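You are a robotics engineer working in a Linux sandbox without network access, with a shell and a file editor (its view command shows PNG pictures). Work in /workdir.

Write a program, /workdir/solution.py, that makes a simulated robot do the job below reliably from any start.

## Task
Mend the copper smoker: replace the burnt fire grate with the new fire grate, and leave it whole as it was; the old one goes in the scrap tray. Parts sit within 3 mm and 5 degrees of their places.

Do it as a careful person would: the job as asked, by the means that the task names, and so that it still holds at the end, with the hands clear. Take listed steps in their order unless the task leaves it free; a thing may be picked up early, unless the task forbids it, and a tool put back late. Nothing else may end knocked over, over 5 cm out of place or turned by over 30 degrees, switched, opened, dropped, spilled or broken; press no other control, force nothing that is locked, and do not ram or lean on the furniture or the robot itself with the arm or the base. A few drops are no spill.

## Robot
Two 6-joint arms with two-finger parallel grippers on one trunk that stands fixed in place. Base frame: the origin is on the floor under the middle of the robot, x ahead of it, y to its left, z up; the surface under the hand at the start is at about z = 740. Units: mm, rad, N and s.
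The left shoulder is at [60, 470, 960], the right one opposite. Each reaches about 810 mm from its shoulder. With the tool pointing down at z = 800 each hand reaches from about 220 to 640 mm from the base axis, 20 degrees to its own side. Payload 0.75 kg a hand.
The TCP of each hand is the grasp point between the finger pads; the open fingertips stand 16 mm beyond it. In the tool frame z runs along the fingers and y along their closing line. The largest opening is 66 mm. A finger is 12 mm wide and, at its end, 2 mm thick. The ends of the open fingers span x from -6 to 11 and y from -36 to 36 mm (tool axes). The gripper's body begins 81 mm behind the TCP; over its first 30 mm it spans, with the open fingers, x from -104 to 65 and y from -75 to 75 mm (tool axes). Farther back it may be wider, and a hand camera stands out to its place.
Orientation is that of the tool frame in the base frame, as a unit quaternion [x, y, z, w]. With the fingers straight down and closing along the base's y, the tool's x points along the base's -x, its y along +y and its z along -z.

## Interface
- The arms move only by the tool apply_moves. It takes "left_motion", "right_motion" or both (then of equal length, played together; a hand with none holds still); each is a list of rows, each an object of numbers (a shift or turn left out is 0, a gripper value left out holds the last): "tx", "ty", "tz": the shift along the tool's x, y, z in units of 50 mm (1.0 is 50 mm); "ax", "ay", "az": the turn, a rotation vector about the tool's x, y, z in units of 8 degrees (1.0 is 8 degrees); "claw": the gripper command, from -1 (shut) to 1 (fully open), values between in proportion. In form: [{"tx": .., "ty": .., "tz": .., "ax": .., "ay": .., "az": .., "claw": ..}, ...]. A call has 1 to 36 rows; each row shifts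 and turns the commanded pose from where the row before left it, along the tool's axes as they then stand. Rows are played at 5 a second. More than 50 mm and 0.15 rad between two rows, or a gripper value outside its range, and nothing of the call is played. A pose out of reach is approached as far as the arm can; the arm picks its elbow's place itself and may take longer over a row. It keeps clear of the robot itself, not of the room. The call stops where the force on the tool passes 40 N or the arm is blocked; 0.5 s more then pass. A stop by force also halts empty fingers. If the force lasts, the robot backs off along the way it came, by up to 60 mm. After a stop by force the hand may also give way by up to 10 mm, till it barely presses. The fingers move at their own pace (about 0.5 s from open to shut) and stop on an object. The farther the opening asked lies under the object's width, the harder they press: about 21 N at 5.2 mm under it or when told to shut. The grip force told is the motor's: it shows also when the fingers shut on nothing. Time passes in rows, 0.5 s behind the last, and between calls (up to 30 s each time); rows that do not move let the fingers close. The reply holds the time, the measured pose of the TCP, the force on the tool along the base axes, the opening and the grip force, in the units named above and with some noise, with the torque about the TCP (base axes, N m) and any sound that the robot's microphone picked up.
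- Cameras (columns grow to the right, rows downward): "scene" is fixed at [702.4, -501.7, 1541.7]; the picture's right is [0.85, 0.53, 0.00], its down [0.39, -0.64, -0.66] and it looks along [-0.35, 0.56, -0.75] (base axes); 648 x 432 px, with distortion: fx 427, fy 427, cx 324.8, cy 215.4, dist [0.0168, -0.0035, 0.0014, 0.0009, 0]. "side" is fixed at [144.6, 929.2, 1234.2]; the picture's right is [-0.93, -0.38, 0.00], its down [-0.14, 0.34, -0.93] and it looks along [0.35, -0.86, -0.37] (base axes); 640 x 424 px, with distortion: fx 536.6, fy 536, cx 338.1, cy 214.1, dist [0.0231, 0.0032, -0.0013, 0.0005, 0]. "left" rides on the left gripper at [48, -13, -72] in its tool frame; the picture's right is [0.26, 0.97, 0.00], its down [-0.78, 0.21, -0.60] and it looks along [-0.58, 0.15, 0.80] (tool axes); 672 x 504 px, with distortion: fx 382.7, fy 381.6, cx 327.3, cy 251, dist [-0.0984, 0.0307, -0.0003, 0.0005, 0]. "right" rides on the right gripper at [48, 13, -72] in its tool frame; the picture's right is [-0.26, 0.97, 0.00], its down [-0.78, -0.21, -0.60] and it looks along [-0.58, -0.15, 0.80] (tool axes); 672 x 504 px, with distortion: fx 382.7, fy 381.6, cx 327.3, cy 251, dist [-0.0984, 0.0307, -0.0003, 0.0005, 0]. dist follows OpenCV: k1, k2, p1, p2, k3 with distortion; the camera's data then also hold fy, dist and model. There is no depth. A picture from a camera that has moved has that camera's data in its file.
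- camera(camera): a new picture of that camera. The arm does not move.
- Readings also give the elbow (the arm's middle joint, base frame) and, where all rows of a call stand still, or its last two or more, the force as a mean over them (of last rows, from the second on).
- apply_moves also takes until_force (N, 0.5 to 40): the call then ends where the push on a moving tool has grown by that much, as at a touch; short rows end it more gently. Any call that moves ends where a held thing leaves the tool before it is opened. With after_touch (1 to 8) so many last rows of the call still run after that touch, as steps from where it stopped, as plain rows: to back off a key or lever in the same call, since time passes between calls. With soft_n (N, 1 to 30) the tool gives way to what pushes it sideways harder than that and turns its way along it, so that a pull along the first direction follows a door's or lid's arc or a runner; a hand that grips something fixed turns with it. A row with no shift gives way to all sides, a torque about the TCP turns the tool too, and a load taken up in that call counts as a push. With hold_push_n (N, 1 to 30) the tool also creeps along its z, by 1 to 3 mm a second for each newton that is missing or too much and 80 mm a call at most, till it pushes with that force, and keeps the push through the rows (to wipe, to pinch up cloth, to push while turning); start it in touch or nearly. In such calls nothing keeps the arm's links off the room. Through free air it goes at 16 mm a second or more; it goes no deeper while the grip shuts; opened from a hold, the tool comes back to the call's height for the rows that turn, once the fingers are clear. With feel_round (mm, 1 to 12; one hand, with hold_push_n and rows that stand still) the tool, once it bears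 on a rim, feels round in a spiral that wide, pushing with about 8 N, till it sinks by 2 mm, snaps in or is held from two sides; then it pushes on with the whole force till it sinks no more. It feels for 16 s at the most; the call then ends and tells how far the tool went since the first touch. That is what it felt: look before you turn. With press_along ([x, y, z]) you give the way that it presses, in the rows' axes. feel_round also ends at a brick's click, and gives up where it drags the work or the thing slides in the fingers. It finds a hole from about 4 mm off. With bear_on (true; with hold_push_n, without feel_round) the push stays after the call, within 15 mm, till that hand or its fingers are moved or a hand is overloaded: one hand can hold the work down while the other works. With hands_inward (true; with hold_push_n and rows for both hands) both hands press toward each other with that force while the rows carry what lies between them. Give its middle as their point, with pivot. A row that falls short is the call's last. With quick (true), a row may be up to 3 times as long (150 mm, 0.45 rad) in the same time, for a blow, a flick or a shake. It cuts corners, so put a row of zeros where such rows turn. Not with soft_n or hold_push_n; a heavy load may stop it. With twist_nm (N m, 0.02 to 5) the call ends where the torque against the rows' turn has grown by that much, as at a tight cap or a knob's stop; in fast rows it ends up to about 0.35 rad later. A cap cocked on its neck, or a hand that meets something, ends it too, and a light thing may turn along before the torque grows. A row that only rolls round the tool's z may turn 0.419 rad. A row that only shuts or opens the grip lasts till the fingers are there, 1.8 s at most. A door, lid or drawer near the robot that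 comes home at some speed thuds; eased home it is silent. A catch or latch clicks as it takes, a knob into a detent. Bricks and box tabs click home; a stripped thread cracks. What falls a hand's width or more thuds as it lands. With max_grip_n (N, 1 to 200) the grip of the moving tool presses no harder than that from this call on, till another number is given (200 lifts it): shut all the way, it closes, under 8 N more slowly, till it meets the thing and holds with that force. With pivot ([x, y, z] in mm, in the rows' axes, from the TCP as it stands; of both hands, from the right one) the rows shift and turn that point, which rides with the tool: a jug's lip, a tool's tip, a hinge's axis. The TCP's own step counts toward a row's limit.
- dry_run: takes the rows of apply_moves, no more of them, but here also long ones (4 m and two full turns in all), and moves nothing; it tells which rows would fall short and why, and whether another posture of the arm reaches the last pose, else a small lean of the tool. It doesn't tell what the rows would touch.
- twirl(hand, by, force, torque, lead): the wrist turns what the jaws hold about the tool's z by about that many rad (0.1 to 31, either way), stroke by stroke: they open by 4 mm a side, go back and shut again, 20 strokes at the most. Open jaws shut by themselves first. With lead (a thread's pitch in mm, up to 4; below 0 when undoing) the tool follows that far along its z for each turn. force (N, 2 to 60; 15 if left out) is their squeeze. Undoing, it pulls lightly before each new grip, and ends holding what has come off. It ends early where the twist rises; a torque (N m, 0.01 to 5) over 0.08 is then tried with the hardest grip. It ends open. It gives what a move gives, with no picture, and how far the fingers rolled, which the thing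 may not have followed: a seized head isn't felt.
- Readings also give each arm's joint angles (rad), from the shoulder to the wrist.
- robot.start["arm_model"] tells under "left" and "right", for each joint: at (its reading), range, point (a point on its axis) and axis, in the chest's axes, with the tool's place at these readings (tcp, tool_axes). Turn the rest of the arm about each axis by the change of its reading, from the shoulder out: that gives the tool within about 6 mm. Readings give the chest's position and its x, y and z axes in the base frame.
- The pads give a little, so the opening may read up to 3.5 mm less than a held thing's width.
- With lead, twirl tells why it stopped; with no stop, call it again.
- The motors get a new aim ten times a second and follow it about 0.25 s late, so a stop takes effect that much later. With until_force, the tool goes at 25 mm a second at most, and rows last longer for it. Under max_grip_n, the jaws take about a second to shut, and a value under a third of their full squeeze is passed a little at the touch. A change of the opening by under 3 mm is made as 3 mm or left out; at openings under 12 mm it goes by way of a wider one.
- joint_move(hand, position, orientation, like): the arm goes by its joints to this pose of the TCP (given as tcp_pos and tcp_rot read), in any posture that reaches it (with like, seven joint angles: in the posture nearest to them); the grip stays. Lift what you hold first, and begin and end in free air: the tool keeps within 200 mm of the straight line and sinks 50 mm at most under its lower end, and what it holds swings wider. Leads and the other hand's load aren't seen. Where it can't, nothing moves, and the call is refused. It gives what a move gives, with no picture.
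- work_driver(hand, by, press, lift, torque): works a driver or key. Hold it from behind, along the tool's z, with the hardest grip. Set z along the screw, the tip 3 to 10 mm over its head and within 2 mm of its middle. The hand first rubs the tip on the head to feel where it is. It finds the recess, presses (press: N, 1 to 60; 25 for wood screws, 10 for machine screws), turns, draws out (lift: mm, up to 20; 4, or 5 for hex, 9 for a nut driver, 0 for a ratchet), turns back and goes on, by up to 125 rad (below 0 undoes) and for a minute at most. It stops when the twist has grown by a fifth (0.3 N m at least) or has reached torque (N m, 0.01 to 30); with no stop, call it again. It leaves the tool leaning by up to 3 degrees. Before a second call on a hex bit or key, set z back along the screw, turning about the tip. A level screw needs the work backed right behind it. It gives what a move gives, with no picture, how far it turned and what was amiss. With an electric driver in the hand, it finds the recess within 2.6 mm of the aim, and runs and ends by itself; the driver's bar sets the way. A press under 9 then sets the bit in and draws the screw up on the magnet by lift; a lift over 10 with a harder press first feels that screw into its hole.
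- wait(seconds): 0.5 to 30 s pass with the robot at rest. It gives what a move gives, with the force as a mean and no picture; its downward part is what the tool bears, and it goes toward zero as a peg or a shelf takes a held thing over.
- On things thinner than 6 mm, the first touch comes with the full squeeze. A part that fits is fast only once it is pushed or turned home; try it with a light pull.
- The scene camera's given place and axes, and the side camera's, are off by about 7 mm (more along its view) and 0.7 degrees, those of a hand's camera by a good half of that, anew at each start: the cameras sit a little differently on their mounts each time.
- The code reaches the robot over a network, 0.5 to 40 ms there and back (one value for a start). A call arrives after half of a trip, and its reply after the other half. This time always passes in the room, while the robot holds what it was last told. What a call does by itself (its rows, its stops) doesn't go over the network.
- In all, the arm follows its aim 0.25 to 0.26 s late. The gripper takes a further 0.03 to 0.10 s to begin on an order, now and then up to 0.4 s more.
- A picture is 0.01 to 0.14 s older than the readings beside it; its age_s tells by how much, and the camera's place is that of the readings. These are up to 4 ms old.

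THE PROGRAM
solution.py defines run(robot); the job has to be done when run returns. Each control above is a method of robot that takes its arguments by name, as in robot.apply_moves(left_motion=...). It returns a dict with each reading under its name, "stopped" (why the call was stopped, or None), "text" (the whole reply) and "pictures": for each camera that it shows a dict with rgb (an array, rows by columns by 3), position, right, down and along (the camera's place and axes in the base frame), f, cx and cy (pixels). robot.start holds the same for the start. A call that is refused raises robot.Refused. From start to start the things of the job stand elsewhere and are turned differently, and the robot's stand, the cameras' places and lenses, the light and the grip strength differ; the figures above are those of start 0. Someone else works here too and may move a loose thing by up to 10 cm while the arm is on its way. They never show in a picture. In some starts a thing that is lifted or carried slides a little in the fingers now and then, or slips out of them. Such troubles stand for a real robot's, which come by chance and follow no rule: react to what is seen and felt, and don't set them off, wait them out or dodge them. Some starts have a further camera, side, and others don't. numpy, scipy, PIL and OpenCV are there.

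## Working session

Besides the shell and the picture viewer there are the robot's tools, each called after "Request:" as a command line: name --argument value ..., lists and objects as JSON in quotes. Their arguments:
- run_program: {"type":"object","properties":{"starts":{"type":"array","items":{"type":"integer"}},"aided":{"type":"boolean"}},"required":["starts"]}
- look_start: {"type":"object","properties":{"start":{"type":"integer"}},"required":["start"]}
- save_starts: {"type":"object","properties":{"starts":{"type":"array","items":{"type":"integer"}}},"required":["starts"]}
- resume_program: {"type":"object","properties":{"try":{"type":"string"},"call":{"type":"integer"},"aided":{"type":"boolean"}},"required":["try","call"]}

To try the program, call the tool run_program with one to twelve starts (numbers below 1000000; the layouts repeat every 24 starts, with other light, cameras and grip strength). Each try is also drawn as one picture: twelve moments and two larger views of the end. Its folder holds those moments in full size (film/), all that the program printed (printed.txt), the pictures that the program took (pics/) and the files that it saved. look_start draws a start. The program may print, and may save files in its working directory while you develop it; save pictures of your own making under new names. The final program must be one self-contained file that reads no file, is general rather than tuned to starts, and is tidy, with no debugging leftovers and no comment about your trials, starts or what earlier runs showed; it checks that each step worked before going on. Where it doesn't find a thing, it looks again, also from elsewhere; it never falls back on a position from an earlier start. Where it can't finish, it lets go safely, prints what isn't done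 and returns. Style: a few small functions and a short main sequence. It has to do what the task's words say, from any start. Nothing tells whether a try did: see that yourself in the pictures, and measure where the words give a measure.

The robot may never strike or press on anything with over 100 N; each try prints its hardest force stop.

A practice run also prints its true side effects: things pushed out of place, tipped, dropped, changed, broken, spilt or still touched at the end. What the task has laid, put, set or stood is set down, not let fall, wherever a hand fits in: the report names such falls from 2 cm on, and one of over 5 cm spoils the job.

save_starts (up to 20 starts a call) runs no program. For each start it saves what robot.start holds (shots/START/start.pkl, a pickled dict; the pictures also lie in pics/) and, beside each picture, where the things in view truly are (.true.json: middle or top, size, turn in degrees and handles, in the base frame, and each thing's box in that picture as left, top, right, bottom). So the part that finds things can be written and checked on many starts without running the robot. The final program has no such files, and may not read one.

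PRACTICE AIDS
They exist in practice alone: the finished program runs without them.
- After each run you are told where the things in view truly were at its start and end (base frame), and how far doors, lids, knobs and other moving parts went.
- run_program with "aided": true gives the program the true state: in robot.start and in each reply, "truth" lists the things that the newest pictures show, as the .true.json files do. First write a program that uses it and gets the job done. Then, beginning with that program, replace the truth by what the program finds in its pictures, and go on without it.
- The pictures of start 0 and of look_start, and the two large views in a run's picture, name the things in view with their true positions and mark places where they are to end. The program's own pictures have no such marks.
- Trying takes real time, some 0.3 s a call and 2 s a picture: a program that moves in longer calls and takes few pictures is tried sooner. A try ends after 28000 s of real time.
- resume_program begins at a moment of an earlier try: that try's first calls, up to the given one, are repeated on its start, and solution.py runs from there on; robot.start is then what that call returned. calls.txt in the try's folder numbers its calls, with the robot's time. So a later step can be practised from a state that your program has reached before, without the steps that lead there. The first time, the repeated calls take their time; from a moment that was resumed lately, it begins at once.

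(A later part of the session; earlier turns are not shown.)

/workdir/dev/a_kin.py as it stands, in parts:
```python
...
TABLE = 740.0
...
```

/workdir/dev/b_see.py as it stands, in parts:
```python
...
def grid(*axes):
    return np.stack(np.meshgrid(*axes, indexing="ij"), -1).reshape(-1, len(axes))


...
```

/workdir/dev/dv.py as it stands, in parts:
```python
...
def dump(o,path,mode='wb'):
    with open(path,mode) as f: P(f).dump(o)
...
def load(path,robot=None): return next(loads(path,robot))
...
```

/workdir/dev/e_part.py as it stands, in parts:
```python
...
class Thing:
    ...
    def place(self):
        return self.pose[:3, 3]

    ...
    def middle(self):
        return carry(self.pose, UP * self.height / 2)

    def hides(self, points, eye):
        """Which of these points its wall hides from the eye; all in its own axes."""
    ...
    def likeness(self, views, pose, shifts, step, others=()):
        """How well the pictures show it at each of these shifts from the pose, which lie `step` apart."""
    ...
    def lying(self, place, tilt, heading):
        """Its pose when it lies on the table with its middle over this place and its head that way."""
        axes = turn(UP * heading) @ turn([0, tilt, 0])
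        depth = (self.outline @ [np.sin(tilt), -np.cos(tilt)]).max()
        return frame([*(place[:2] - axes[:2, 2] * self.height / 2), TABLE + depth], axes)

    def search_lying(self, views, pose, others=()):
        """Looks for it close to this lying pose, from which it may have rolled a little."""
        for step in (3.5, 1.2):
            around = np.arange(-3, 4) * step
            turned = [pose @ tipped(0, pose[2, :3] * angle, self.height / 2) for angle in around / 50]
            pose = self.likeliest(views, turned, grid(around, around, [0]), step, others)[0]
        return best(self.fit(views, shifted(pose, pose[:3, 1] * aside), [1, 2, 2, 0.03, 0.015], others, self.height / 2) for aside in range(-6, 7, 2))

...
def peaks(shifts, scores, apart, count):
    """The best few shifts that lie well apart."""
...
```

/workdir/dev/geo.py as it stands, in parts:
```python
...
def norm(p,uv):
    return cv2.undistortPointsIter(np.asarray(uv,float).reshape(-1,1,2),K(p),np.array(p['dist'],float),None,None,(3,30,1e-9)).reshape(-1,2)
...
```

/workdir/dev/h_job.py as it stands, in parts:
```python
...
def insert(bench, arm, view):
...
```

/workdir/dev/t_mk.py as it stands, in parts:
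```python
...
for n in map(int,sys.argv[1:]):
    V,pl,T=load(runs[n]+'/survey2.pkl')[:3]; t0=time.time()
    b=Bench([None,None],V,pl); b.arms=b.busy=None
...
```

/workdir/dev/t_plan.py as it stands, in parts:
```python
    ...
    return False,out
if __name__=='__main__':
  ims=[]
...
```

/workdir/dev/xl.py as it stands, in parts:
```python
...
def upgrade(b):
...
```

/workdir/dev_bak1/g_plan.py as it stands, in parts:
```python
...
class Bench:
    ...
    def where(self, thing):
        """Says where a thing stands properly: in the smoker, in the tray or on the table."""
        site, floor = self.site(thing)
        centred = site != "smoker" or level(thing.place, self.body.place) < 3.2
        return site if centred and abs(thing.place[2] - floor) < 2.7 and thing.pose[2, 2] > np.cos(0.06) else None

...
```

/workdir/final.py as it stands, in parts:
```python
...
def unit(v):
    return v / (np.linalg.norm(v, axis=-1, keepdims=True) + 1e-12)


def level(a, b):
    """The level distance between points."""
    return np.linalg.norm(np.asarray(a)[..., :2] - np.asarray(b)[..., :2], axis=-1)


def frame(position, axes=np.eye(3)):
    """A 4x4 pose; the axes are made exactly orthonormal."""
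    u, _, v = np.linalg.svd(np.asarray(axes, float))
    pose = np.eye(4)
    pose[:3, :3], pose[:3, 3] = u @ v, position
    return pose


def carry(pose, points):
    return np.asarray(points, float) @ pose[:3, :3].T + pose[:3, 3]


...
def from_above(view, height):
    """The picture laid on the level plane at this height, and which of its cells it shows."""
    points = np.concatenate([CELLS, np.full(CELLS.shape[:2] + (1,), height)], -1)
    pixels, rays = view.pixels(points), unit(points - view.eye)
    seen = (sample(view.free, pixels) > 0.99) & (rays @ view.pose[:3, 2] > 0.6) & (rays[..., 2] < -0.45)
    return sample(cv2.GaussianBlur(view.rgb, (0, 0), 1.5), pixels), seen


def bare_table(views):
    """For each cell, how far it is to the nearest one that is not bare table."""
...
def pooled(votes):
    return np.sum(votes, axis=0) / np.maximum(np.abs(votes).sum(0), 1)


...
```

View /workdir/v/a.png

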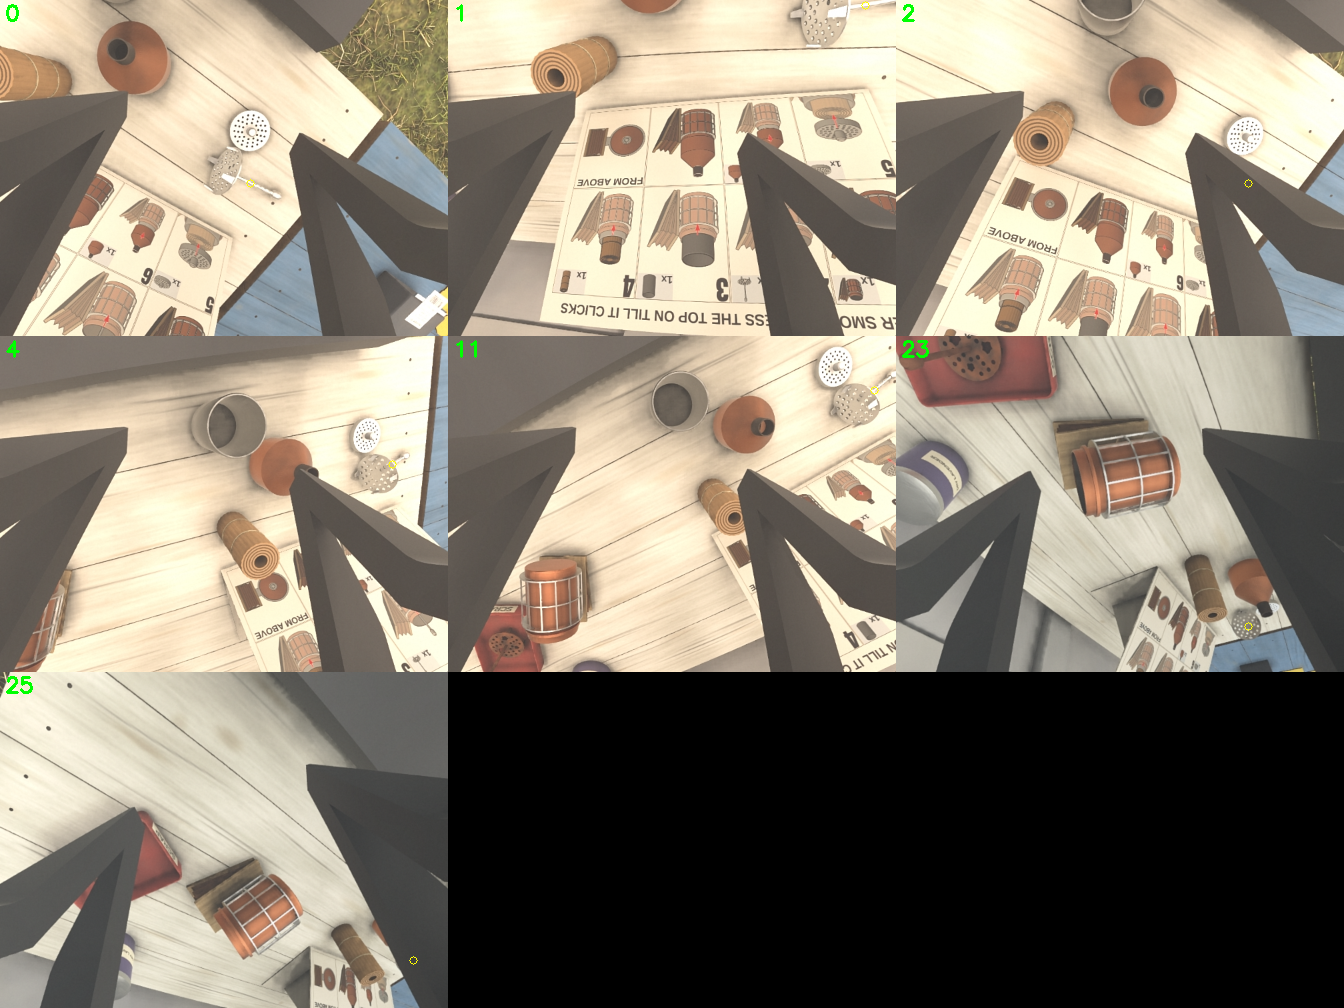

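```bash
cd /workdir; sed -n '/^class View/,$p' dev/b_see.py; cat > /tmp/b1.py <<'E'
from xl import *
import time
views,b=load('/workdir/runs/077_start101/stock2.pkl')
t=b.new; others=[x for x in b.things if x is not t]; last=np.r_[t.place[:2],TABLE]; print(last)
t.pose=frame(0)
for h in (60,75,90,105):
    p,s=t.search_lying(views,t.lying(np.array([390,648,740.]),np.radians(105.5),np.radians(h)),others); print(h,p[:3,3],p[:3,2],round(s,2))
shifts=grid(np.arange(-200,201,8),np.arange(-200,201,8),[0])
poses=[t.lying(last,*np.radians(a)) for a in product([105.5],range(0,360,15))]
t0=time.time()
scores=np.array([t.likeness(views[::2],pose,shifts,8) for pose in poses]); print(time.time()-t0)
m=scores.max(0)
for s in peaks(np.c_[shifts[:,:2],np.arange(len(shifts))],m,15,40): k=int(s[2]); print((last+shifts[k])[:2].round(),scores[:,k].argmax()*15,m[k].round(3),end=' | ')
k=level(shifts+last,[390,648])<16; print('\ntrue',m[k].max())
E
./py /tmp/b1.py
```

```text
class View:
    """A picture with its lens and the pose of its camera."""

    def __init__(self, picture, pose):
        self.rgb, self.pose = picture["rgb"], pose
        self.focal = np.array([picture["f"], picture.get("fy", picture["f"])])
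        self.middle = np.array([picture["cx"], picture["cy"]])
        self.dist = np.array(picture.get("dist", np.zeros(5)), float)
        self.free = np.ones(self.rgb.shape[:2], np.float32)

    @property
    def eye(self):
        return self.pose[:3, 3]

    def flat(self, pixels):
        """Pixels as undistorted directions (x, y, 1) in the camera's axes."""
        bent = (np.reshape(pixels, (-1, 1, 2)) - self.middle) / self.focal
        xy = cv2.undistortPointsIter(bent, np.eye(3), self.dist, None, None, (3, 20, 1e-8))
        return np.c_[xy[:, 0], np.ones(len(xy))]

    def pixels(self, points):
        local = (points - self.eye) @ self.pose[:3, :3]
        x, y = np.moveaxis(np.clip(local[..., :2] / np.maximum(local[..., 2:], 1e-3), -2, 2), -1, 0)
        k1, k2, p1, p2, k3 = self.dist
        r = x * x + y * y
        gain = 1 + r * (k1 + r * (k2 + r * k3))
        bent = [x * gain + 2 * p1 * x * y + p2 * (r + 2 * x * x), y * gain + 2 * p2 * x * y + p1 * (r + 2 * y * y)]
        return np.stack(bent, -1) * self.focal + self.middle

    def outline(self, points, tangents):
        """Pixels of points on an edge, and the directions across the edge there."""
        pixels = self.pixels(points)
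        return pixels, unit(self.pixels(points + 0.1 * tangents) - pixels)[..., ::-1] * [-1, 1]

    @lru_cache(maxsize=14)
    def slopes(self, blur):
        """The gradients of the blurred picture's logarithm and of its redness, in thousandths."""
        colour = np.float32(self.rgb)
        soft = cv2.GaussianBlur(np.dstack([np.log(colour + 10), (colour[..., 0] - colour[..., 2]) / (0.7 * colour.mean())]), (0, 0), blur)
        return [np.int16(cv2.Sobel(soft, -1, *d, scale=blur * 300).round()) for d in ((1, 0), (0, 1))]

    def contrast(self, pixels, across, blur, copper):
        """How steeply the colour changes at these pixels in these directions; with `copper`, how steeply it turns redder."""
        gx, gy = (sample(g, pixels) for g in self.slopes(blur))
        slope = (gx * across[..., :1] + gy * across[..., 1:]) / 1000
        return np.maximum(slope[..., 3], 0) if copper else np.linalg.norm(slope[..., :3], axis=-1)

    def evidence(self, points, tangents, blur, copper=False):
        """From 0 to 1: how well the picture shows an edge at each of these points."""
        pixels, across = self.outline(points, tangents)
        sharp = self.contrast(pixels, across, blur, copper) - 1.5 * self.contrast(pixels, across[..., ::-1] * [-1, 1], blur, copper)
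        free = sample(self.free, pixels)
        return np.clip(sharp / 0.15, 0, 1) * free, free

    def edges(self, points, tangents, reach, copper):
        """For each point: the pixel of the best edge within reach, the direction across it and a weight."""
        pixels, across = self.outline(points, tangents)
        steps = np.arange(-reach, reach + 0.1, 0.5)
        line = pixels[:, None] + steps[:, None] * across[:, None]
        power = self.contrast(line, across[:, None], 1.0, copper)
        peak = (power[:, 1:-1] >= power[:, :-2]) & (power[:, 1:-1] > power[:, 2:])
        merit = np.sqrt(power[:, 1:-1]) * peak * np.exp(-(steps[1:-1] / reach) ** 2)
        n, k = np.arange(len(pixels)), merit.argmax(1) + 1
        before, top, after = power[n, k - 1], power[n, k], power[n, k + 1]
        shift = steps[k] + np.clip(0.25 * (before - after) / (before - 2 * top + after - 1e-9), -0.25, 0.25)
        aligned = top > 1.5 * self.contrast(line[n, k], across[:, ::-1] * [-1, 1], 1.0, copper)
        weight = np.clip(top / 0.08 - 0.4, 0, 1) * peak[n, k - 1] * aligned * (sample(self.free, line).min(1) > 0.9)
        return pixels + shift[:, None] * across, across, weight


def fit_edges(views, edges_of, state, spread, reaches, copper=False):
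    """Bends `state` till the edges that edges_of(view, state) predicts lie on those of the pictures.

    edges_of gives points and tangents in the thing's own axes, and a function from a state to the thing's pose.
    Returns the state and the share of the visible edge points that were met."""
    start, state = np.array(state, float), np.array(state, float)
    for reach in reaches:
        misses, slopes, weights, visible, due = [], [], [], 0, 30
        for view in views:
            points, tangents, pose_of = edges_of(view, state)
            if not len(points):
                continue
            pose = pose_of(state)
            found, across, weight = view.edges(carry(pose, points), tangents @ pose[:3, :3].T, reach, copper)
            here = view.pixels(carry(pose, points))
            visible, due = visible + (sample(view.free, here) > 0.9).sum(), max(due, 0.5 * len(points))
            misses.append(((found - here) * across).sum(1))
            slopes.append(np.transpose([((view.pixels(carry(pose_of(state + d), points)) - here) * across).sum(1) / d.sum()
                                        for d in np.diag(np.multiply(spread, 1e-3))]))
            weights.append(weight)
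        if not misses:
            return state, 0.0
        miss, slope, weight = np.concatenate(misses), np.vstack(slopes), np.concatenate(weights)
        step = np.zeros_like(state)
        for scale in (reach, reach / 2, reach / 3, reach / 4):
            trust = weight / (1 + ((miss - slope @ step) / scale) ** 2) ** 2 * 0.5
            step = np.linalg.solve(slope.T @ (slope * trust[:, None]) + np.diag(np.power(spread, -2.0)),
                                   slope.T @ (miss * trust) + (start - state) / np.square(spread))
        state = state + step
    return state, (weight * (np.abs(miss - slope @ step) < 1.0)).sum() / max(visible, due)


def grid(*axes):
    return np.stack(np.meshgrid(*axes, indexing="ij"), -1).reshape(-1, len(axes))


def finger_edges():
    """Points and tangents along the outline of the open fingers, in the tool's axes."""
    lines = [((0.7, 33, 16), (7.5, 33, 16), 12), ((-1.7, 33.2, 13.5), (-16.5, 37.2, -29), 24), ((9.7, 36.6, 13), (15.3, 47.7, -14), 24)]
    points = np.vstack([np.linspace(a, b, n) for a, b, n in lines])
    tangents = np.vstack([np.tile(unit(np.subtract(b, a)), (n, 1)) for a, b, n in lines])
    return np.vstack([points, points * [1, -1, 1]]), np.vstack([tangents, tangents * [1, -1, 1]])


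def camera_seat(pictures, mount):
    """Where the hand's camera truly sits, from the open fingers in its pictures."""
    view = View({**pictures[0], "rgb": np.median([p["rgb"] for p in pictures], axis=0)}, mount)
    points, tangents = finger_edges()
    shifts = grid(np.arange(-12, 13, 1.5), np.arange(-12, 13, 1.5), np.arange(-14, 15, 2.0))
    shift = shifts[view.evidence(points + shifts[:, None], tangents, 3.0)[0].sum(1).argmax()]
    state, _ = fit_edges([view], lambda v, s: (points, tangents, lambda s: nudged(np.eye(4), s)),
                         np.r_[shift, 0, 0, 0], [5, 5, 5, 0.003, 0.003, 0.003], (8, 5, 3, 2))
    return np.linalg.inv(nudged(np.eye(4), state)) @ mount


def finger_shadow(view, tool, width):
    """Marks the part of a hand camera's picture that the fingers hide."""
    shape = np.array([(-2, -1, 17.5), (10.5, -1, 17.5), (10.5, 3.5, 17.5), (-2, 3.5, 17.5), (-26, 4, -52), (25, -1, -52),
                      (22, 22, -28), (-18, 22, -28), (25, 45, -52), (-26, 45, -52)])
    ends = np.vstack([np.linspace(a, b, 9) for a in shape for b in shape])
    for side in (-1, 1):
        pixels = view.pixels(carry(tool, (ends + [0, width / 2, 0]) * [1, side, 1]))
        cv2.fillConvexPoly(view.free, cv2.convexHull(np.int32(pixels)), 0)
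[522.24 479.08 740.  ]
60 [366.12 577.91 782.12] [ 0.22  0.94 -0.26] 0.24
75 [395.47 577.39 782.99] [-0.07  0.96 -0.28] 0.55
90 [396.25 576.09 782.55] [-0.1   0.96 -0.26] 0.58
105 [396.2  576.05 782.61] [-0.1   0.96 -0.26] 0.56
19.711440563201904
[538. 319.] 90 0.286 | [514. 327.] 285 0.279 | [586. 279.] 180 0.267 | [466. 311.] 195 0.258 | [506. 343.] 285 0.257 | [538. 335.] 285 0.256 | [586. 295.] 180 0.252 | [498. 511.] 285 0.249 | [570. 327.] 195 0.248 | [490. 527.] 90 0.247 | [642. 327.] 90 0.247 | [482. 543.] 285 0.245 | [554. 327.] 255 0.245 | [506. 367.] 285 0.243 | [498. 495.] 285 0.239 | [578. 343.] 45 0.237 | [498. 423.] 90 0.236 | [498. 455.] 285 0.235 | [586. 327.] 75 0.235 | [602. 287.] 195 0.234 | [498. 391.] 75 0.233 | [546. 351.] 285 0.233 | [562. 351.] 270 0.233 | [570. 303.] 180 0.231 | [434. 343.] 90 0.23 | [482. 559.] 285 0.23 | [570. 279.] 180 0.23 | [338. 407.] 90 0.23 | [458. 327.] 45 0.229 | [474. 295.] 210 0.229 | [498. 327.] 90 0.227 | [498. 471.] 270 0.227 | [386. 399.] 270 0.226 | [586. 367.] 90 0.226 | [434. 487.] 90 0.224 | [610. 303.] 180 0.224 | [354. 351.] 180 0.223 | [354. 407.] 75 0.222 | [570. 471.] 195 0.222 | [594. 343.] 60 0.218 | 
true 0.19161590695210123
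```

```bash
cd /workdir; ls runs/*/stock*.pkl runs/*/lying.pkl | tr '\n' ' '; grep -H "FOUND lying" runs/*/log.txt | cut -c1-140
```

```text
runs/039_start62/lying.pkl runs/040_start57/lying.pkl runs/041_start59/lying.pkl runs/042_start61/lying.pkl runs/045_start57/stock1.pkl runs/047_start61/stock1.pkl runs/054_start40/stock1.pkl runs/054_start44/stock1.pkl runs/054_start51/stock1.pkl runs/054_start55/stock1.pkl runs/055_start40/stock1.pkl runs/061_start62/stock1.pkl runs/075_start95/stock1.pkl runs/076_start101/stock1.pkl runs/076_start101/stock3.pkl runs/076_start101/stock4.pkl runs/076_start101/stock6.pkl runs/076_start101/stock7.pkl runs/077_start101/stock1.pkl runs/077_start101/stock2.pkl runs/077_start101/stock3.pkl runs/077_start101/stock4.pkl runs/077_start101/stock5.pkl runs/077_start101/stock6.pkl runs/045_start57/log.txt:FOUND lying lin F(-6.5 -7.4 -7.2) n266  true 432.0 642.0 725.0 t90 body 446.4 109.7 740.0 t0 me 378.5 641.1 778.2
runs/047_start61/log.txt:FOUND lying fue F(-5.8 -6.5 -7.2) n261  true 326.0 695.0 727.0 t90 body 337.2 229.1 740.0 t0 me 264.1 681.4 767.6
runs/055_start40/log.txt:FOUND lying new F(-6.2 -7.1 -6.8) n124  true 424.0 -265.0 728.0 t91 body 421.8 125.2 740.0 t0 me 397.6 -201.2 778.4
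runs/061_start62/log.txt:FOUND lying fun F(-6.5 -7.0 -7.4) n611  true 428.0 251.0 704.0 t118 body 397.9 106.3 740.0 t0 me 383.4 273.0 802.1
runs/075_start95/log.txt:FOUND lying new F(-3.7 -4.8 -5.9) n300  true None body None me 300.0 -48.9 782.5
runs/077_start101/log.txt:FOUND lying bur F(5.1 7.9 2.3) n271  true None body None me 246.8 12.4 783.3
```

```bash
cd /workdir; cat > /tmp/b2.py <<'E'
from xl import *
import time,pickle,sys
CASES=[('045_start57/stock1',3,(432,642)),('047_start61/stock1',4,(326,695)),('055_start40/stock1',2,(424,-265)),('061_start62/stock1',6,(428,251)),
('075_start95/stock1',2,None),('077_start101/stock1',1,(224,79)),('077_start101/stock2',2,(390,645)),('077_start101/stock3',2,(390,645)),('076_start101/stock1',1,(224,79)),('076_start101/stock3',1,(224,79))]
for name,k,mid in CASES[int(sys.argv[1])::2]:
    views,b=load(f'/workdir/runs/{name}.pkl'); upgrade(b); t=b.things[k]
    if mid is None:
        mid=load('/workdir/runs/075_start95/ck300.pkl')[2][0].new.middle[:2]
    t.pose=frame(0)
    c=np.array([440,np.clip(mid[1],-400,500),TABLE])
    shifts=grid(np.arange(-256,257,8),np.arange(-224,225,8),[0])
    poses=[t.lying(c,*np.radians(a)) for a in product(t.tilts,range(0,360,15))]
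    t0=time.time()
    S=[np.array([t.likeness(V,pose,shifts,8) for pose in poses]) for V in (views[::2],views[1::2])]
    bare=np.maximum(b.bare,bare_table(views))
    pickle.dump((S,shifts+c,mid,bare,[o.middle for o in b.things if o is not t]),open(f'/tmp/cs_{name.replace("/","_")}.pkl','wb'))
    print(name,mid,time.time()-t0,flush=True)
E
(OMP_NUM_THREADS=1 ./py /tmp/b2.py 0 > /tmp/b2_0.txt 2>&1 &); OMP_NUM_THREADS=1 timeout 570 ./py /tmp/b2.py 1; cat /tmp/b2_0.txt
```

```text
047_start61/stock1 (326, 695) 38.561426877975464
061_start62/stock1 (428, 251) 123.97475051879883
077_start101/stock1 (224, 79) 204.1511890888214
077_start101/stock3 (390, 645) 166.90377259254456
045_start57/stock1 (432, 642) 30.34020757675171
055_start40/stock1 (424, -265) 107.31893253326416
075_start95/stock1 [350.7  -93.54] 119.78775835037231
077_start101/stock2 (390, 645) 138.53484916687012
```

```bash
cd /workdir; sleep 45; cat /tmp/b2_0.txt | tail -1; cat > /tmp/b3.py <<'E'
from xl import *
import pickle,glob,cv2
for f in sorted(glob.glob('/tmp/cs_*.pkl')):
    S,P,mid,bare,others=pickle.load(open(f,'rb'))
    ij=np.int32(np.round((P[:,:2]-CELLS[0,0])/CELL))
    near=cv2.dilate(np.uint8(bare>0),cv2.getStructuringElement(cv2.MORPH_ELLIPSE,(17,17)))[ij[:,0],ij[:,1].clip(0,bare.shape[1]-1)]>0
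    ok=np.min([level(P,o) for o in others],0)>45
    def rank(m,mask):
        pk=peaks(P[mask],m[mask],15,150)
        r=[i for i,p in enumerate(pk) if level(p,np.array(mid))<17]
        return r[0] if r else 999
    out=[]
    for s in (S[0],S[1],(S[0]+S[1])/2):
        out.append([rank(s.max(0),ok),rank(s.max(0),ok&near),rank(s.max(0)-s.mean(0),ok),rank(s.max(0)-s.mean(0),ok&near),rank(s.max(0)-1.5*s.mean(0),ok&near),rank(s.max(0)/(s.mean(0)+.03),ok&near)])
    print(f[8:-4],f'{near.mean():.2f}',*out)
E
./py /tmp/b3.py
```

```text
076_start101/stock1 (224, 79) 200.02157044410706
045_start57_stock1 0.96 [3, 3, 2, 2, 59, 89] [1, 1, 3, 3, 41, 71] [1, 1, 5, 5, 67, 67]
047_start61_stock1 1.00 [0, 0, 0, 0, 2, 22] [15, 15, 16, 16, 24, 27] [2, 2, 5, 5, 5, 8]
055_start40_stock1 0.87 [0, 0, 2, 2, 15, 78] [0, 0, 0, 0, 5, 75] [0, 0, 0, 0, 7, 48]
061_start62_stock1 0.99 [0, 0, 0, 0, 0, 0] [0, 0, 0, 0, 0, 1] [0, 0, 0, 0, 0, 0]
075_start95_stock1 0.98 [1, 1, 0, 0, 0, 11] [0, 0, 0, 0, 0, 38] [0, 0, 0, 0, 0, 11]
076_start101_stock1 0.98 [38, 35, 8, 8, 15, 38] [33, 29, 31, 31, 57, 78] [35, 31, 10, 10, 24, 45]
077_start101_stock1 0.98 [0, 0, 1, 1, 8, 44] [0, 0, 0, 0, 5, 45] [0, 0, 0, 0, 0, 39]
077_start101_stock2 1.00 [999, 999, 999, 999, 999, 999] [49, 49, 16, 16, 14, 21] [97, 97, 28, 28, 19, 23]
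077_start101_stock3 1.00 [999, 999, 91, 91, 72, 74] [67, 67, 19, 19, 15, 17] [92, 92, 20, 20, 17, 19]
```

```bash
cd /workdir; ls runs/*/survey2.pkl | tr '\n' ' ' | sed 's/runs\///g; s/\/survey2.pkl//g' | cut -c1-1500; cat > /tmp/c1.py <<'E'
from xl import *
import cv2,time
def lay(view,things):
    colour,seen=from_above(view,TABLE+15)
    points=np.insert(CELLS[seen],2,TABLE+15,axis=1)
    for t in things:
        into=np.linalg.inv(t.pose)
        seen[seen]=keep=~t.hides(carry(into,points+30*unit(points-view.eye)),carry(into,view.eye))
        points=points[keep]
    return np.log(colour+10.),cv2.erode(np.uint8(seen),np.ones((3,3)))>0
def novelty(before,views,things):
    votes=[]
    for old,new in zip(before,views):
        (a,sa),(b,sb)=lay(old,[]),lay(new,things)
        seen=sa&sb
        d=b-a; d-=np.median(d[seen],axis=0)
        votes.append(seen*np.where(np.abs(d).max(2)>0.12,1,-1))
    return np.array(votes)
before=load('/workdir/runs/076_start101/survey2.pkl')[0]
ims=[]
for name,k in (('077_start101/stock1',1),('077_start101/stock2',2),('077_start101/stock3',2),('076_start101/stock3',1)):
    views,b=load(f'/workdir/runs/{name}.pkl'); upgrade(b)
    if len(views)>24: views=views[:12]+views[16:28]
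    t0=time.time(); v=novelty(before,views,[t for t in b.things if t is not b.things[k]]); print(time.time()-t0)
    m=(v>0).sum(0)/(np.abs(v).sum(0)+.5)
    ims.append(cv2.resize(np.uint8(255*m[::-1,::-1]),None,fx=1.8,fy=1.8))
cv2.imwrite('/workdir/v/a.png',np.vstack([np.hstack(ims[:2]),np.hstack(ims[2:])]))
E
./py /tmp/c1.py
```

```text
013_start0 013_start1 013_start10 013_start13 013_start15 013_start17 013_start18 013_start2 013_start22 013_start23 013_start5 013_start9 016_start24 016_start26 016_start27 016_start28 018_start24 018_start26 018_start27 018_start28 018_start29 018_start30 024_start24 024_start27 024_start28 024_start29 024_start30 024_start31 029_start40 029_start41 029_start42 029_start43 029_start44 029_start45 029_start46 029_start47 033_start48 033_start49 033_start50 033_start51 033_start52 033_start53 033_start54 033_start55 038_start52 038_start56 038_start57 038_start58 038_start59 038_start60 038_start61 038_start62 062_start67 062_start68 062_start69 062_start70 062_start71 062_start72 062_start73 062_start74 075_start91 075_start92 075_start93 075_start94 075_start95 075_start96 075_start97 075_start98 076_start100 076_start101 076_start102 076_start103 076_start104 076_start105 076_start117 076_start99 
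2.473395347595215
2.07269024848938
2.1155221462249756
2.5901389122009277
```

View /workdir/v/a.png

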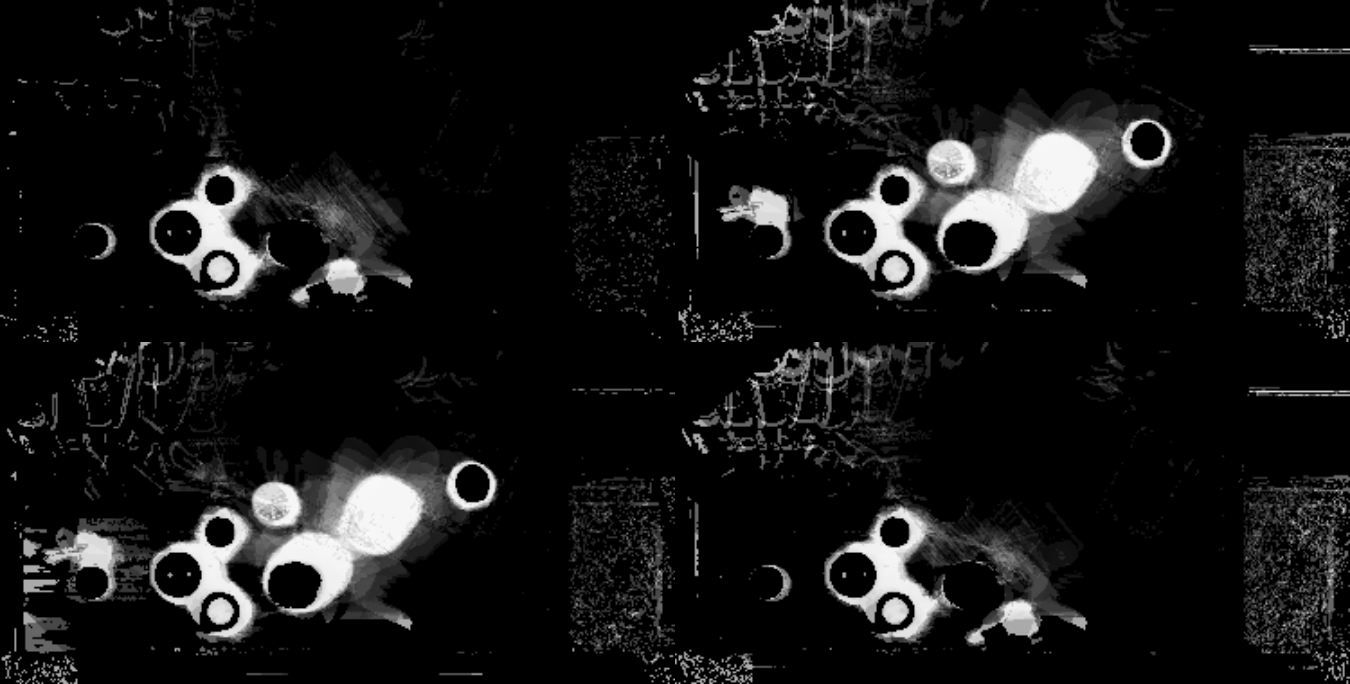

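```bash
cd /workdir; df -h /workdir | tail -1; cat > /tmp/c2.py <<'E'
from xl import *
import cv2,time,sys
def disc(mm): return cv2.getStructuringElement(cv2.MORPH_ELLIPSE,(2*(mm//CELL)+1,)*2)
def changed(first,views):
    votes=[]
    for eye,old,was in first:
        new,seen=from_above(min(views,key=lambda v:np.linalg.norm(v.eye-eye)),TABLE+15)
        seen&=was
        d=np.log((new+10.)/(old+10.)); d-=np.median(d[seen],axis=0)
        votes.append(seen*np.where(np.abs(d).max(2)>0.12,1,-1))
    return pooled(votes)
def suspects(b,t,first,views):
    novel=changed(first,views)>=0
    novel&=(np.abs(CELLS-MIDDLE[:2])<[270,680]).all(-1)
    for o in b.things:
        if o is not t: novel&=level(CELLS,o.place)>o.radius+22
    return cv2.dilate(cv2.erode(np.uint8(novel),disc(8)),disc(56))>0
CASES=[('076_start101','077_start101/stock2',2,(390,645)),('076_start101','077_start101/stock3',2,(390,645)),('076_start101','077_start101/stock1',1,(224,79)),('075_start95','075_start95/stock1',2,(350.7,-93.5)),
('038_start57','045_start57/stock1',3,(432,642)),('038_start61','047_start61/stock1',4,(326,695)),('029_start40','055_start40/stock1',2,(424,-265)),('038_start62','061_start62/stock1',6,(428,251))]
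if __name__=='__main__':
  ims=[]
  for sv,name,k,mid in CASES:
    first=[(v.eye,*from_above(v,TABLE+15)) for v in load(f'/workdir/runs/{sv}/survey2.pkl')[0]]
    views,b=load(f'/workdir/runs/{name}.pkl'); upgrade(b); t=b.things[k]
    m=suspects(b,t,first,views); c=changed(first,views)
    im=np.dstack([127+127*c,127+127*c,np.where(m,255,127+127*c)]).astype(np.uint8)
    cv2.circle(im,tuple(np.int32((np.array(mid)-CELLS[0,0])/CELL)[::-1].tolist()),3,(0,255,0),-1)
    ims.append(cv2.resize(im[::-1,::-1],None,fx=1.5,fy=1.5)); print(name,m.sum())
  cv2.imwrite('/workdir/v/a.png',np.vstack([np.hstack(ims[k:k+2]) for k in range(0,8,2)]))
E
./py /tmp/c2.py
```

```text
/dev/vda        252G   12G   71G  14% /
077_start101/stock2 14294
077_start101/stock3 15600
077_start101/stock1 6554
075_start95/stock1 11356
045_start57/stock1 6402
047_start61/stock1 7900
055_start40/stock1 4773
061_start62/stock1 8659
```

View /workdir/v/a.png

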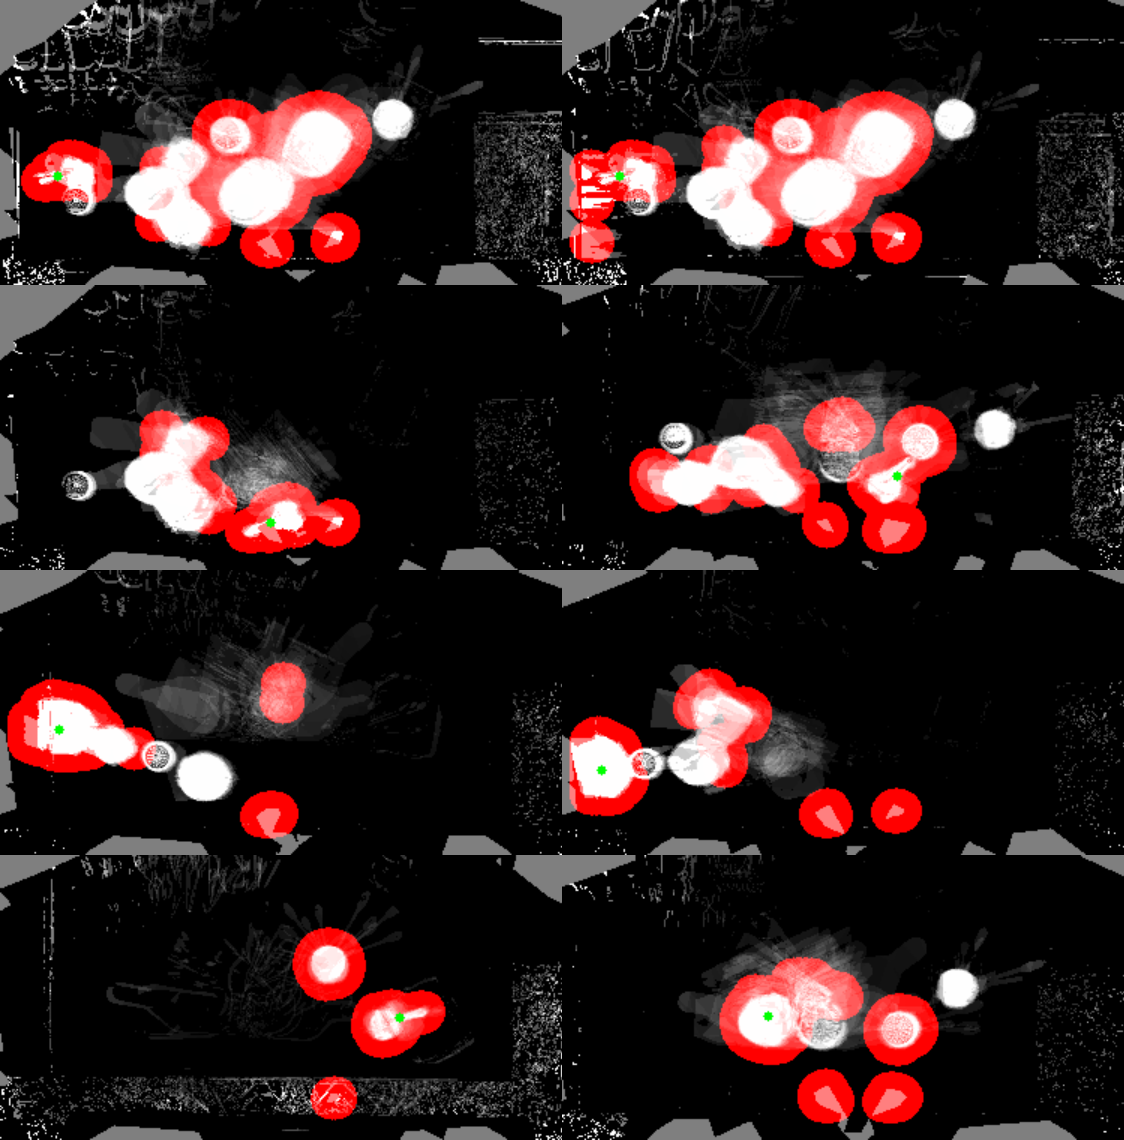

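```bash
cd /workdir; cat > /tmp/c3.py <<'E'
from c2 import *
for sv,name,k,mid in CASES[int(sys.argv[1]):][:1]:
    first=[(v.eye,*from_above(v,TABLE+15)) for v in load(f'/workdir/runs/{sv}/survey2.pkl')[0]]
    views,b=load(f'/workdir/runs/{name}.pkl'); upgrade(b); t=b.things[k]
    m=suspects(b,t,first,views); others=[o for o in b.things if o is not t]; t.pose=frame(0)
    m&=level(CELLS,np.array(mid))<250
    for sub,step,dh in ((2,8,15),(2,5,15),(1,4,10)):
        P=CELLS[::sub,::sub][m[::sub,::sub]]; P=P[np.min([level(P,o.middle) for o in others],0)>45]
        sh=np.c_[P,0*P[:,0]].astype(float)
        poses=[t.lying(np.array([0,0,TABLE]),*np.radians(a)) for a in product(t.tilts[:1],range(0,360,dh))]
        t0=time.time(); s=np.array([t.likeness(views,p,sh,step) for p in poses])
        near=level(sh,np.array(mid))<12
        print(name,sub,step,dh,len(sh),f'{time.time()-t0:.0f}s true {s.max(0)[near].max():.3f} {(s.max(0)-s.mean(0))[near].max():.3f}')
        for sc in (s.max(0),s.max(0)-s.mean(0)):
            print('   ',[(*p[:2].astype(int).tolist(),round(sc[int(p[2])],2).item()) for p in peaks(np.c_[sh[:,:2],np.arange(len(sh))],sc,30,9)],flush=True)
E
cp /tmp/c2.py dev/c2.py; (OMP_NUM_THREADS=1 timeout 550 ./py /tmp/c3.py 1 > /tmp/c3_1.txt 2>&1 &); OMP_NUM_THREADS=1 timeout 550 ./py /tmp/c3.py 0; sleep 20; cat /tmp/c3_1.txt; rm dev/c2.py
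```

```text
077_start101/stock2 2 8 15 496 13s true 0.268 0.169
    [(396, 644, 0.27), (452, 404, 0.25), (388, 396, 0.25), (476, 652, 0.23), (484, 596, 0.22), (388, 556, 0.22), (436, 532, 0.21), (420, 588, 0.21), (420, 404, 0.2)]
    [(396, 644, 0.17), (452, 404, 0.14), (388, 556, 0.13), (476, 652, 0.13), (388, 396, 0.12), (484, 596, 0.12), (436, 572, 0.11), (436, 532, 0.11), (420, 612, 0.1)]
077_start101/stock2 2 5 15 496 13s true 0.259 0.164
    [(396, 644, 0.26), (452, 404, 0.21), (380, 572, 0.21), (484, 612, 0.2), (388, 396, 0.2), (436, 524, 0.18), (436, 572, 0.18), (436, 604, 0.18), (476, 652, 0.16)]
    [(396, 644, 0.16), (452, 404, 0.12), (380, 572, 0.12), (484, 612, 0.11), (388, 396, 0.1), (436, 524, 0.09), (436, 572, 0.09), (436, 700, 0.08), (436, 604, 0.08)]
077_start101/stock2 1 4 10 1983 31s true 0.270 0.182
    [(392, 644, 0.27), (384, 572, 0.22), (452, 408, 0.19), (484, 616, 0.18), (384, 612, 0.18), (384, 540, 0.18), (432, 592, 0.18), (432, 708, 0.17), (436, 536, 0.17)]
    [(392, 644, 0.18), (384, 572, 0.14), (384, 540, 0.1), (452, 408, 0.1), (352, 732, 0.1), (432, 708, 0.1), (484, 616, 0.1), (384, 612, 0.1), (296, 416, 0.09)]
077_start101/stock3 2 8 15 856 16s true 0.247 0.151
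    [(388, 396, 0.26), (492, 420, 0.26), (396, 644, 0.25), (452, 420, 0.25), (388, 556, 0.23), (476, 604, 0.23), (476, 652, 0.22), (436, 572, 0.21), (212, 756, 0.21)]
    [(396, 644, 0.15), (388, 556, 0.14), (220, 756, 0.14), (476, 604, 0.14), (388, 396, 0.13), (452, 420, 0.13), (476, 652, 0.12), (436, 572, 0.12), (492, 420, 0.12)]
077_start101/stock3 2 5 15 856 15s true 0.263 0.167
    [(396, 644, 0.26), (452, 404, 0.21), (388, 396, 0.2), (492, 420, 0.2), (484, 612, 0.2), (380, 572, 0.2), (436, 524, 0.19), (436, 580, 0.19), (212, 756, 0.19)]
    [(396, 644, 0.17), (212, 756, 0.13), (452, 420, 0.12), (484, 612, 0.11), (380, 572, 0.11), (244, 756, 0.11), (300, 676, 0.11), (388, 396, 0.11), (436, 524, 0.1)]
077_start101/stock3 1 4 10 3433 38s true 0.265 0.176
    [(384, 644, 0.27), (384, 576, 0.24), (492, 420, 0.22), (484, 612, 0.19), (448, 420, 0.19), (436, 584, 0.18), (384, 612, 0.18), (216, 756, 0.18), (436, 524, 0.17)]
    [(392, 644, 0.18), (384, 560, 0.15), (384, 592, 0.13), (216, 756, 0.13), (296, 664, 0.12), (492, 420, 0.11), (484, 612, 0.11), (448, 420, 0.11), (356, 744, 0.1)]
```

```bash
cd /workdir; for f in runs/0[3-7]*/log.txt; do grep -H -A1 "^WIDE" $f | awk -v f=$f '/WIDE/{s=$NF; if (s>=0.42) {l=$0; getline n; print l " || " n}}' ; done | sed 's/runs\///g; s/\/log.txt//g; s/ t([^)]*)//g' | cut -c1-170 | awk '{print}' | head -60
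```

```text
033_start49:WIDE new @410.6 163.2 739.6 d(47.4 83.9 1.0) 0.76 || 033_start49-rec new @410.9 163.1 739.7 d(0.3 -0.1 0.1) 0.82
033_start50:WIDE new @631.6 255.9 741.7 d(50.9 43.9 1.1) 0.78 || 033_start50-rec new @631.4 255.8 741.9 d(-0.2 -0.1 0.3) 0.68
033_start52:WIDE fun @359.1 172.9 847.4 d(-20.3 15.4 -0.6) 0.76 || 033_start52- + smo @359.0 172.4 740.0 d(0.0 0.0 0.0) 0.00
033_start52:WIDE fun @335.6 188.1 847.5 d(-20.3 18.7 -0.5) 0.75 || 033_start52- + smo @338.4 191.5 740.0 d(0.0 0.0 0.0) 0.00
033_start52:WIDE fun @315.9 202.2 847.2 d(-18.6 16.2 -0.8) 0.78 || 033_start52- + smo @316.7 204.1 740.0 d(0.0 0.0 0.0) 0.00
033_start52:WIDE fun @294.4 219.1 847.3 d(-21.3 18.4 -0.7) 0.77 || 033_start52- + smo @294.1 220.6 740.0 d(0.0 0.0 0.0) 0.00
033_start52:WIDE fun @271.2 234.0 847.5 d(-23.3 18.6 -0.5) 0.75 || 033_start52- + smo @270.6 237.7 740.0 d(0.0 0.0 0.0) 0.00
033_start52:WIDE fun @254.7 254.4 847.4 d(-17.1 20.9 -0.6) 0.74 || 033_start52- + smo @254.1 255.0 740.0 d(0.0 0.0 -0.0) 0.00
033_start52:WIDE fun @239.1 274.9 847.4 d(-15.3 22.4 -0.6) 0.74 || 033_start52- + smo @239.1 276.8 740.0 d(0.0 0.0 0.0) 0.00
038_start56:WIDE bur @267.0 -136.2 742.3 d(-10.8 -76.6 2.1) 0.58 || 038_start56-rec bur @267.5 -136.9 741.8 d(0.5 -0.7 -0.5) 0.77
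038_start57:WIDE lin @354.1 606.2 741.4 d(53.2 25.6 -1.0) 0.76 || 038_start57-rec lin @353.6 606.1 742.4 d(-0.5 -0.1 0.9) 0.88
038_start58:WIDE spa @408.7 451.2 741.2 d(24.7 51.9 1.0) 0.71 || 038_start58-rec spa @409.1 451.9 739.9 d(0.4 0.7 -1.3) 0.68
038_start62:WIDE fun @306.0 310.3 741.1 d(-20.3 12.6 1.1) 0.76 || 038_start62-rec fun @306.6 310.6 739.0 d(0.6 0.4 -2.0) 0.80
050_start62:WIDE fun @342.8 351.9 739.5 d(9.7 -20.8 -0.5) 0.75 || 050_start62-rec fun @343.1 351.9 738.9 d(0.3 -0.0 -0.6) 0.80
059_start62:WIDE smo @399.1 108.1 740.0 d(-0.1 -0.2 -0.0) 0.50 || 059_start62-MISHAP the funnel top slipped out of the fingers smo
059_start62:WIDE fun @400.3 114.2 850.5 d(8.4 11.0 2.5) 0.45 || 059_start62- + smo @402.4 123.1 740.0 d(-5.0 4.0 -0.0) 0.13
059_start62:WIDE fun @403.6 126.4 845.3 d(3.4 12.2 -5.2) 0.56 || 059_start62- + smo @415.4 128.9 740.0 d(4.6 -2.4 -0.0) 0.17
059_start62:WIDE fun @404.0 130.7 850.6 d(0.4 4.4 5.3) 0.49 || 059_start62- + smo @409.4 140.1 740.0 d(-1.8 4.4 -0.0) 0.19
059_start62:WIDE fun @403.3 127.8 843.8 d(-0.7 -2.9 -6.8) 0.52 || 059_start62- + smo @410.9 137.2 740.0 d(0.4 4.5 -0.0) 0.16
059_start62:WIDE fun @403.3 127.9 843.7 d(-0.4 0.2 -0.1) 0.51 || 059_start62- + smo @413.5 130.9 740.0 d(3.0 -1.8 -0.0) 0.19
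059_start62:WIDE fun @395.5 115.8 847.2 d(-7.8 -12.2 3.4) 0.47 || 059_start62- + smo @412.0 128.6 740.0 d(1.5 -4.1 -0.0) 0.18
059_start62:WIDE fun @403.5 128.2 843.8 d(0.1 0.2 -0.1) 0.48 || 059_start62- + smo @413.7 130.9 740.0 d(3.2 -1.9 -0.0) 0.17
059_start62:WIDE fun @404.3 131.0 850.5 d(0.8 2.8 6.8) 0.48 || 059_start62- + smo @411.9 128.7 740.0 d(1.4 -4.0 -0.0) 0.20
059_start62:WIDE fun @395.4 116.0 847.2 d(-7.7 -12.1 -3.3) 0.47 || 059_start62- + smo @410.0 138.5 740.0 d(-1.4 2.5 -0.0) 0.19
059_start62:WIDE fun @403.0 128.8 849.6 d(-0.9 -2.6 -0.9) 0.48 || 059_start62- + smo @410.4 137.1 740.0 d(-0.1 3.7 -0.0) 0.19
059_start62:WIDE fun @404.1 130.8 850.5 d(1.1 2.0 0.9) 0.48 || 059_start62- + smo @412.3 133.7 740.0 d(1.8 0.2 -0.0) 0.18
059_start62:WIDE fun @403.2 127.4 843.7 d(-0.1 -0.2 -0.1) 0.50 || 059_start62- + smo @410.6 137.9 740.0 d(0.1 4.5 -0.0) 0.18
059_start62:WIDE fun @403.4 128.2 845.4 d(0.2 0.8 1.8) 0.49 || 059_start62- + smo @410.3 137.7 740.0 d(-0.2 4.2 -0.0) 0.21
059_start62:WIDE fun @403.1 127.9 843.6 d(-0.3 -0.4 -1.9) 0.51 || 059_start62- + smo @410.2 137.5 740.0 d(-0.3 4.0 -0.0) 0.19
059_start62:WIDE fun @409.4 120.9 852.0 d(6.3 -7.0 8.4) 0.47 || 059_start62- + smo @414.0 130.0 740.0 d(3.5 -3.5 -0.0) 0.17
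059_start62:WIDE fun @404.2 130.9 850.5 d(0.9 2.8 2.5) 0.45 || 059_start62- + smo @410.4 138.4 740.0 d(-1.0 2.2 -0.0) 0.18
059_start62:WIDE fun @403.1 128.1 850.4 d(-1.1 -2.8 -0.1) 0.46 || 059_start62- + smo @410.0 137.9 740.0 d(-0.3 4.4 -0.0) 0.18
059_start62:WIDE fun @403.1 127.7 845.4 d(0.0 -0.4 -5.0) 0.47 || 059_start62- + smo @414.0 130.0 740.0 d(3.7 -3.5 -0.0) 0.16
059_start62:WIDE fun @403.2 128.2 845.4 d(0.1 0.5 0.0) 0.51 || 059_start62- + smo @414.0 130.2 740.0 d(3.7 -3.3 -0.0) 0.19
059_start62:WIDE fun @403.0 127.9 847.9 d(-0.2 -0.3 2.5) 0.45 || 059_start62- + smo @411.1 137.3 740.0 d(0.8 3.8 -0.0) 0.19
059_start62:WIDE fun @403.3 127.3 843.8 d(0.2 -0.6 -4.2) 0.46 || 059_start62- + smo @409.9 138.0 740.0 d(-0.4 4.5 -0.0) 0.18
059_start62:WIDE fun @403.0 127.8 848.0 d(-0.3 0.5 4.2) 0.48 || 059_start62- + smo @413.8 130.1 740.0 d(3.5 -3.4 -0.0) 0.18
059_start62:WIDE fun @403.6 127.4 843.9 d(0.6 -0.4 -4.1) 0.48 || 059_start62- + smo @410.5 137.7 740.0 d(0.2 4.2 -0.0) 0.18
059_start62:WIDE fun @403.5 128.5 845.4 d(-0.1 1.1 1.5) 0.52 || 059_start62- + smo @414.0 130.5 740.0 d(3.7 -3.0 -0.0) 0.19
059_start62:WIDE fun @404.0 131.8 852.1 d(0.3 4.1 8.4) 0.45 || 059_start62- + smo @409.8 140.9 740.0 d(-0.7 3.4 -0.0) 0.22
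059_start62:WIDE fun @402.8 128.4 847.9 d(-1.0 -3.3 -2.5) 0.48 || 059_start62- + smo @408.3 141.7 740.0 d(-2.2 4.2 -0.0) 0.23
059_start62:WIDE fun @403.5 128.0 845.3 d(-0.1 -4.1 -2.8) 0.49 || 059_start62- + smo @414.1 129.3 740.0 d(3.7 -4.1 -0.0) 0.19
059_start62:WIDE fun @403.3 127.8 843.8 d(-0.2 -0.2 -1.5) 0.51 || 059_start62- + smo @411.9 133.9 740.0 d(1.5 0.5 -0.0) 0.19
059_start62:WIDE fun @403.2 127.8 843.7 d(-0.1 0.0 -0.1) 0.46 || 059_start62- + smo @412.3 133.1 740.0 d(1.9 -0.3 -0.0) 0.20
059_start62:WIDE fun @403.2 127.4 843.8 d(-0.0 -0.4 0.1) 0.46 || 059_start62- + smo @410.7 137.0 740.0 d(0.3 3.6 -0.0) 0.18
059_start62:WIDE fun @403.4 127.7 848.1 d(0.2 0.3 4.3) 0.44 || 059_start62- + smo @412.3 135.1 740.0 d(1.8 1.6 -0.0) 0.18
061_start62:WIDE fun @408.5 117.7 846.3 d(7.4 5.4 -3.7) 0.45 || 061_start62- + smo @399.1 107.5 740.0 d(1.9 3.1 -0.0) 0.23
061_start62:WIDE smo @398.2 108.0 740.0 d(1.1 3.6 -0.0) 0.43 || 061_start62-hold fun @310.0 28.5 931.8 d(-0.1 0.2 -0.1) 0.57 F(-10.3 16.5 -9.5) n664 
075_start91:WIDE smo @325.6 124.4 740.0 d(-11.7 -2.0 0.0) 0.96 || 075_start91- + bur @326.5 125.7 746.8 d(-0.3 1.7 2.8) 0.39
075_start91:WIDE new @312.2 3.1 740.9 d(-51.8 2.7 -1.4) 0.81 || 075_start91-rec new @312.0 3.6 742.4 d(-0.2 0.5 1.5) 0.76
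075_start97:WIDE spa @379.8 695.0 740.8 d(55.1 -29.8 -1.9) 0.57 || 075_start97-rec spa @383.0 692.6 742.4 d(3.2 -2.4 1.6) 0.72
076_start101:WIDE bur @330.4 82.4 742.9 d(46.3 135.0 2.9) 0.48 || 076_start101-rec bur @330.8 81.8 737.6 d(0.5 -0.6 -5.3) 0.36
076_start101:WIDE bur @322.8 67.6 739.0 d(-7.6 -14.8 -4.0) 0.42 || 076_start101-rec bur @329.4 78.8 741.6 d(-0.9 -3.6 -1.3) 0.36
076_start101:WIDE bur @327.3 70.3 742.6 d(-3.0 -12.1 -0.3) 0.46 || 076_start101-FOUND table bur F(-5.1 -18.3 -6.6) n188  true None body None me 327.3 70.3 742.6
076_start103:WIDE new @374.5 47.6 742.2 d(32.8 41.2 1.7) 0.74 || 076_start103-rec new @374.7 47.6 741.8 d(0.2 -0.0 -0.5) 0.76
077_start101:WIDE new @522.2 479.1 741.2 d(120.3 -37.9 1.2) 0.42 || 077_start101-rec new @526.8 478.8 737.4 d(4.5 -0.3 -3.8) 0.32
```

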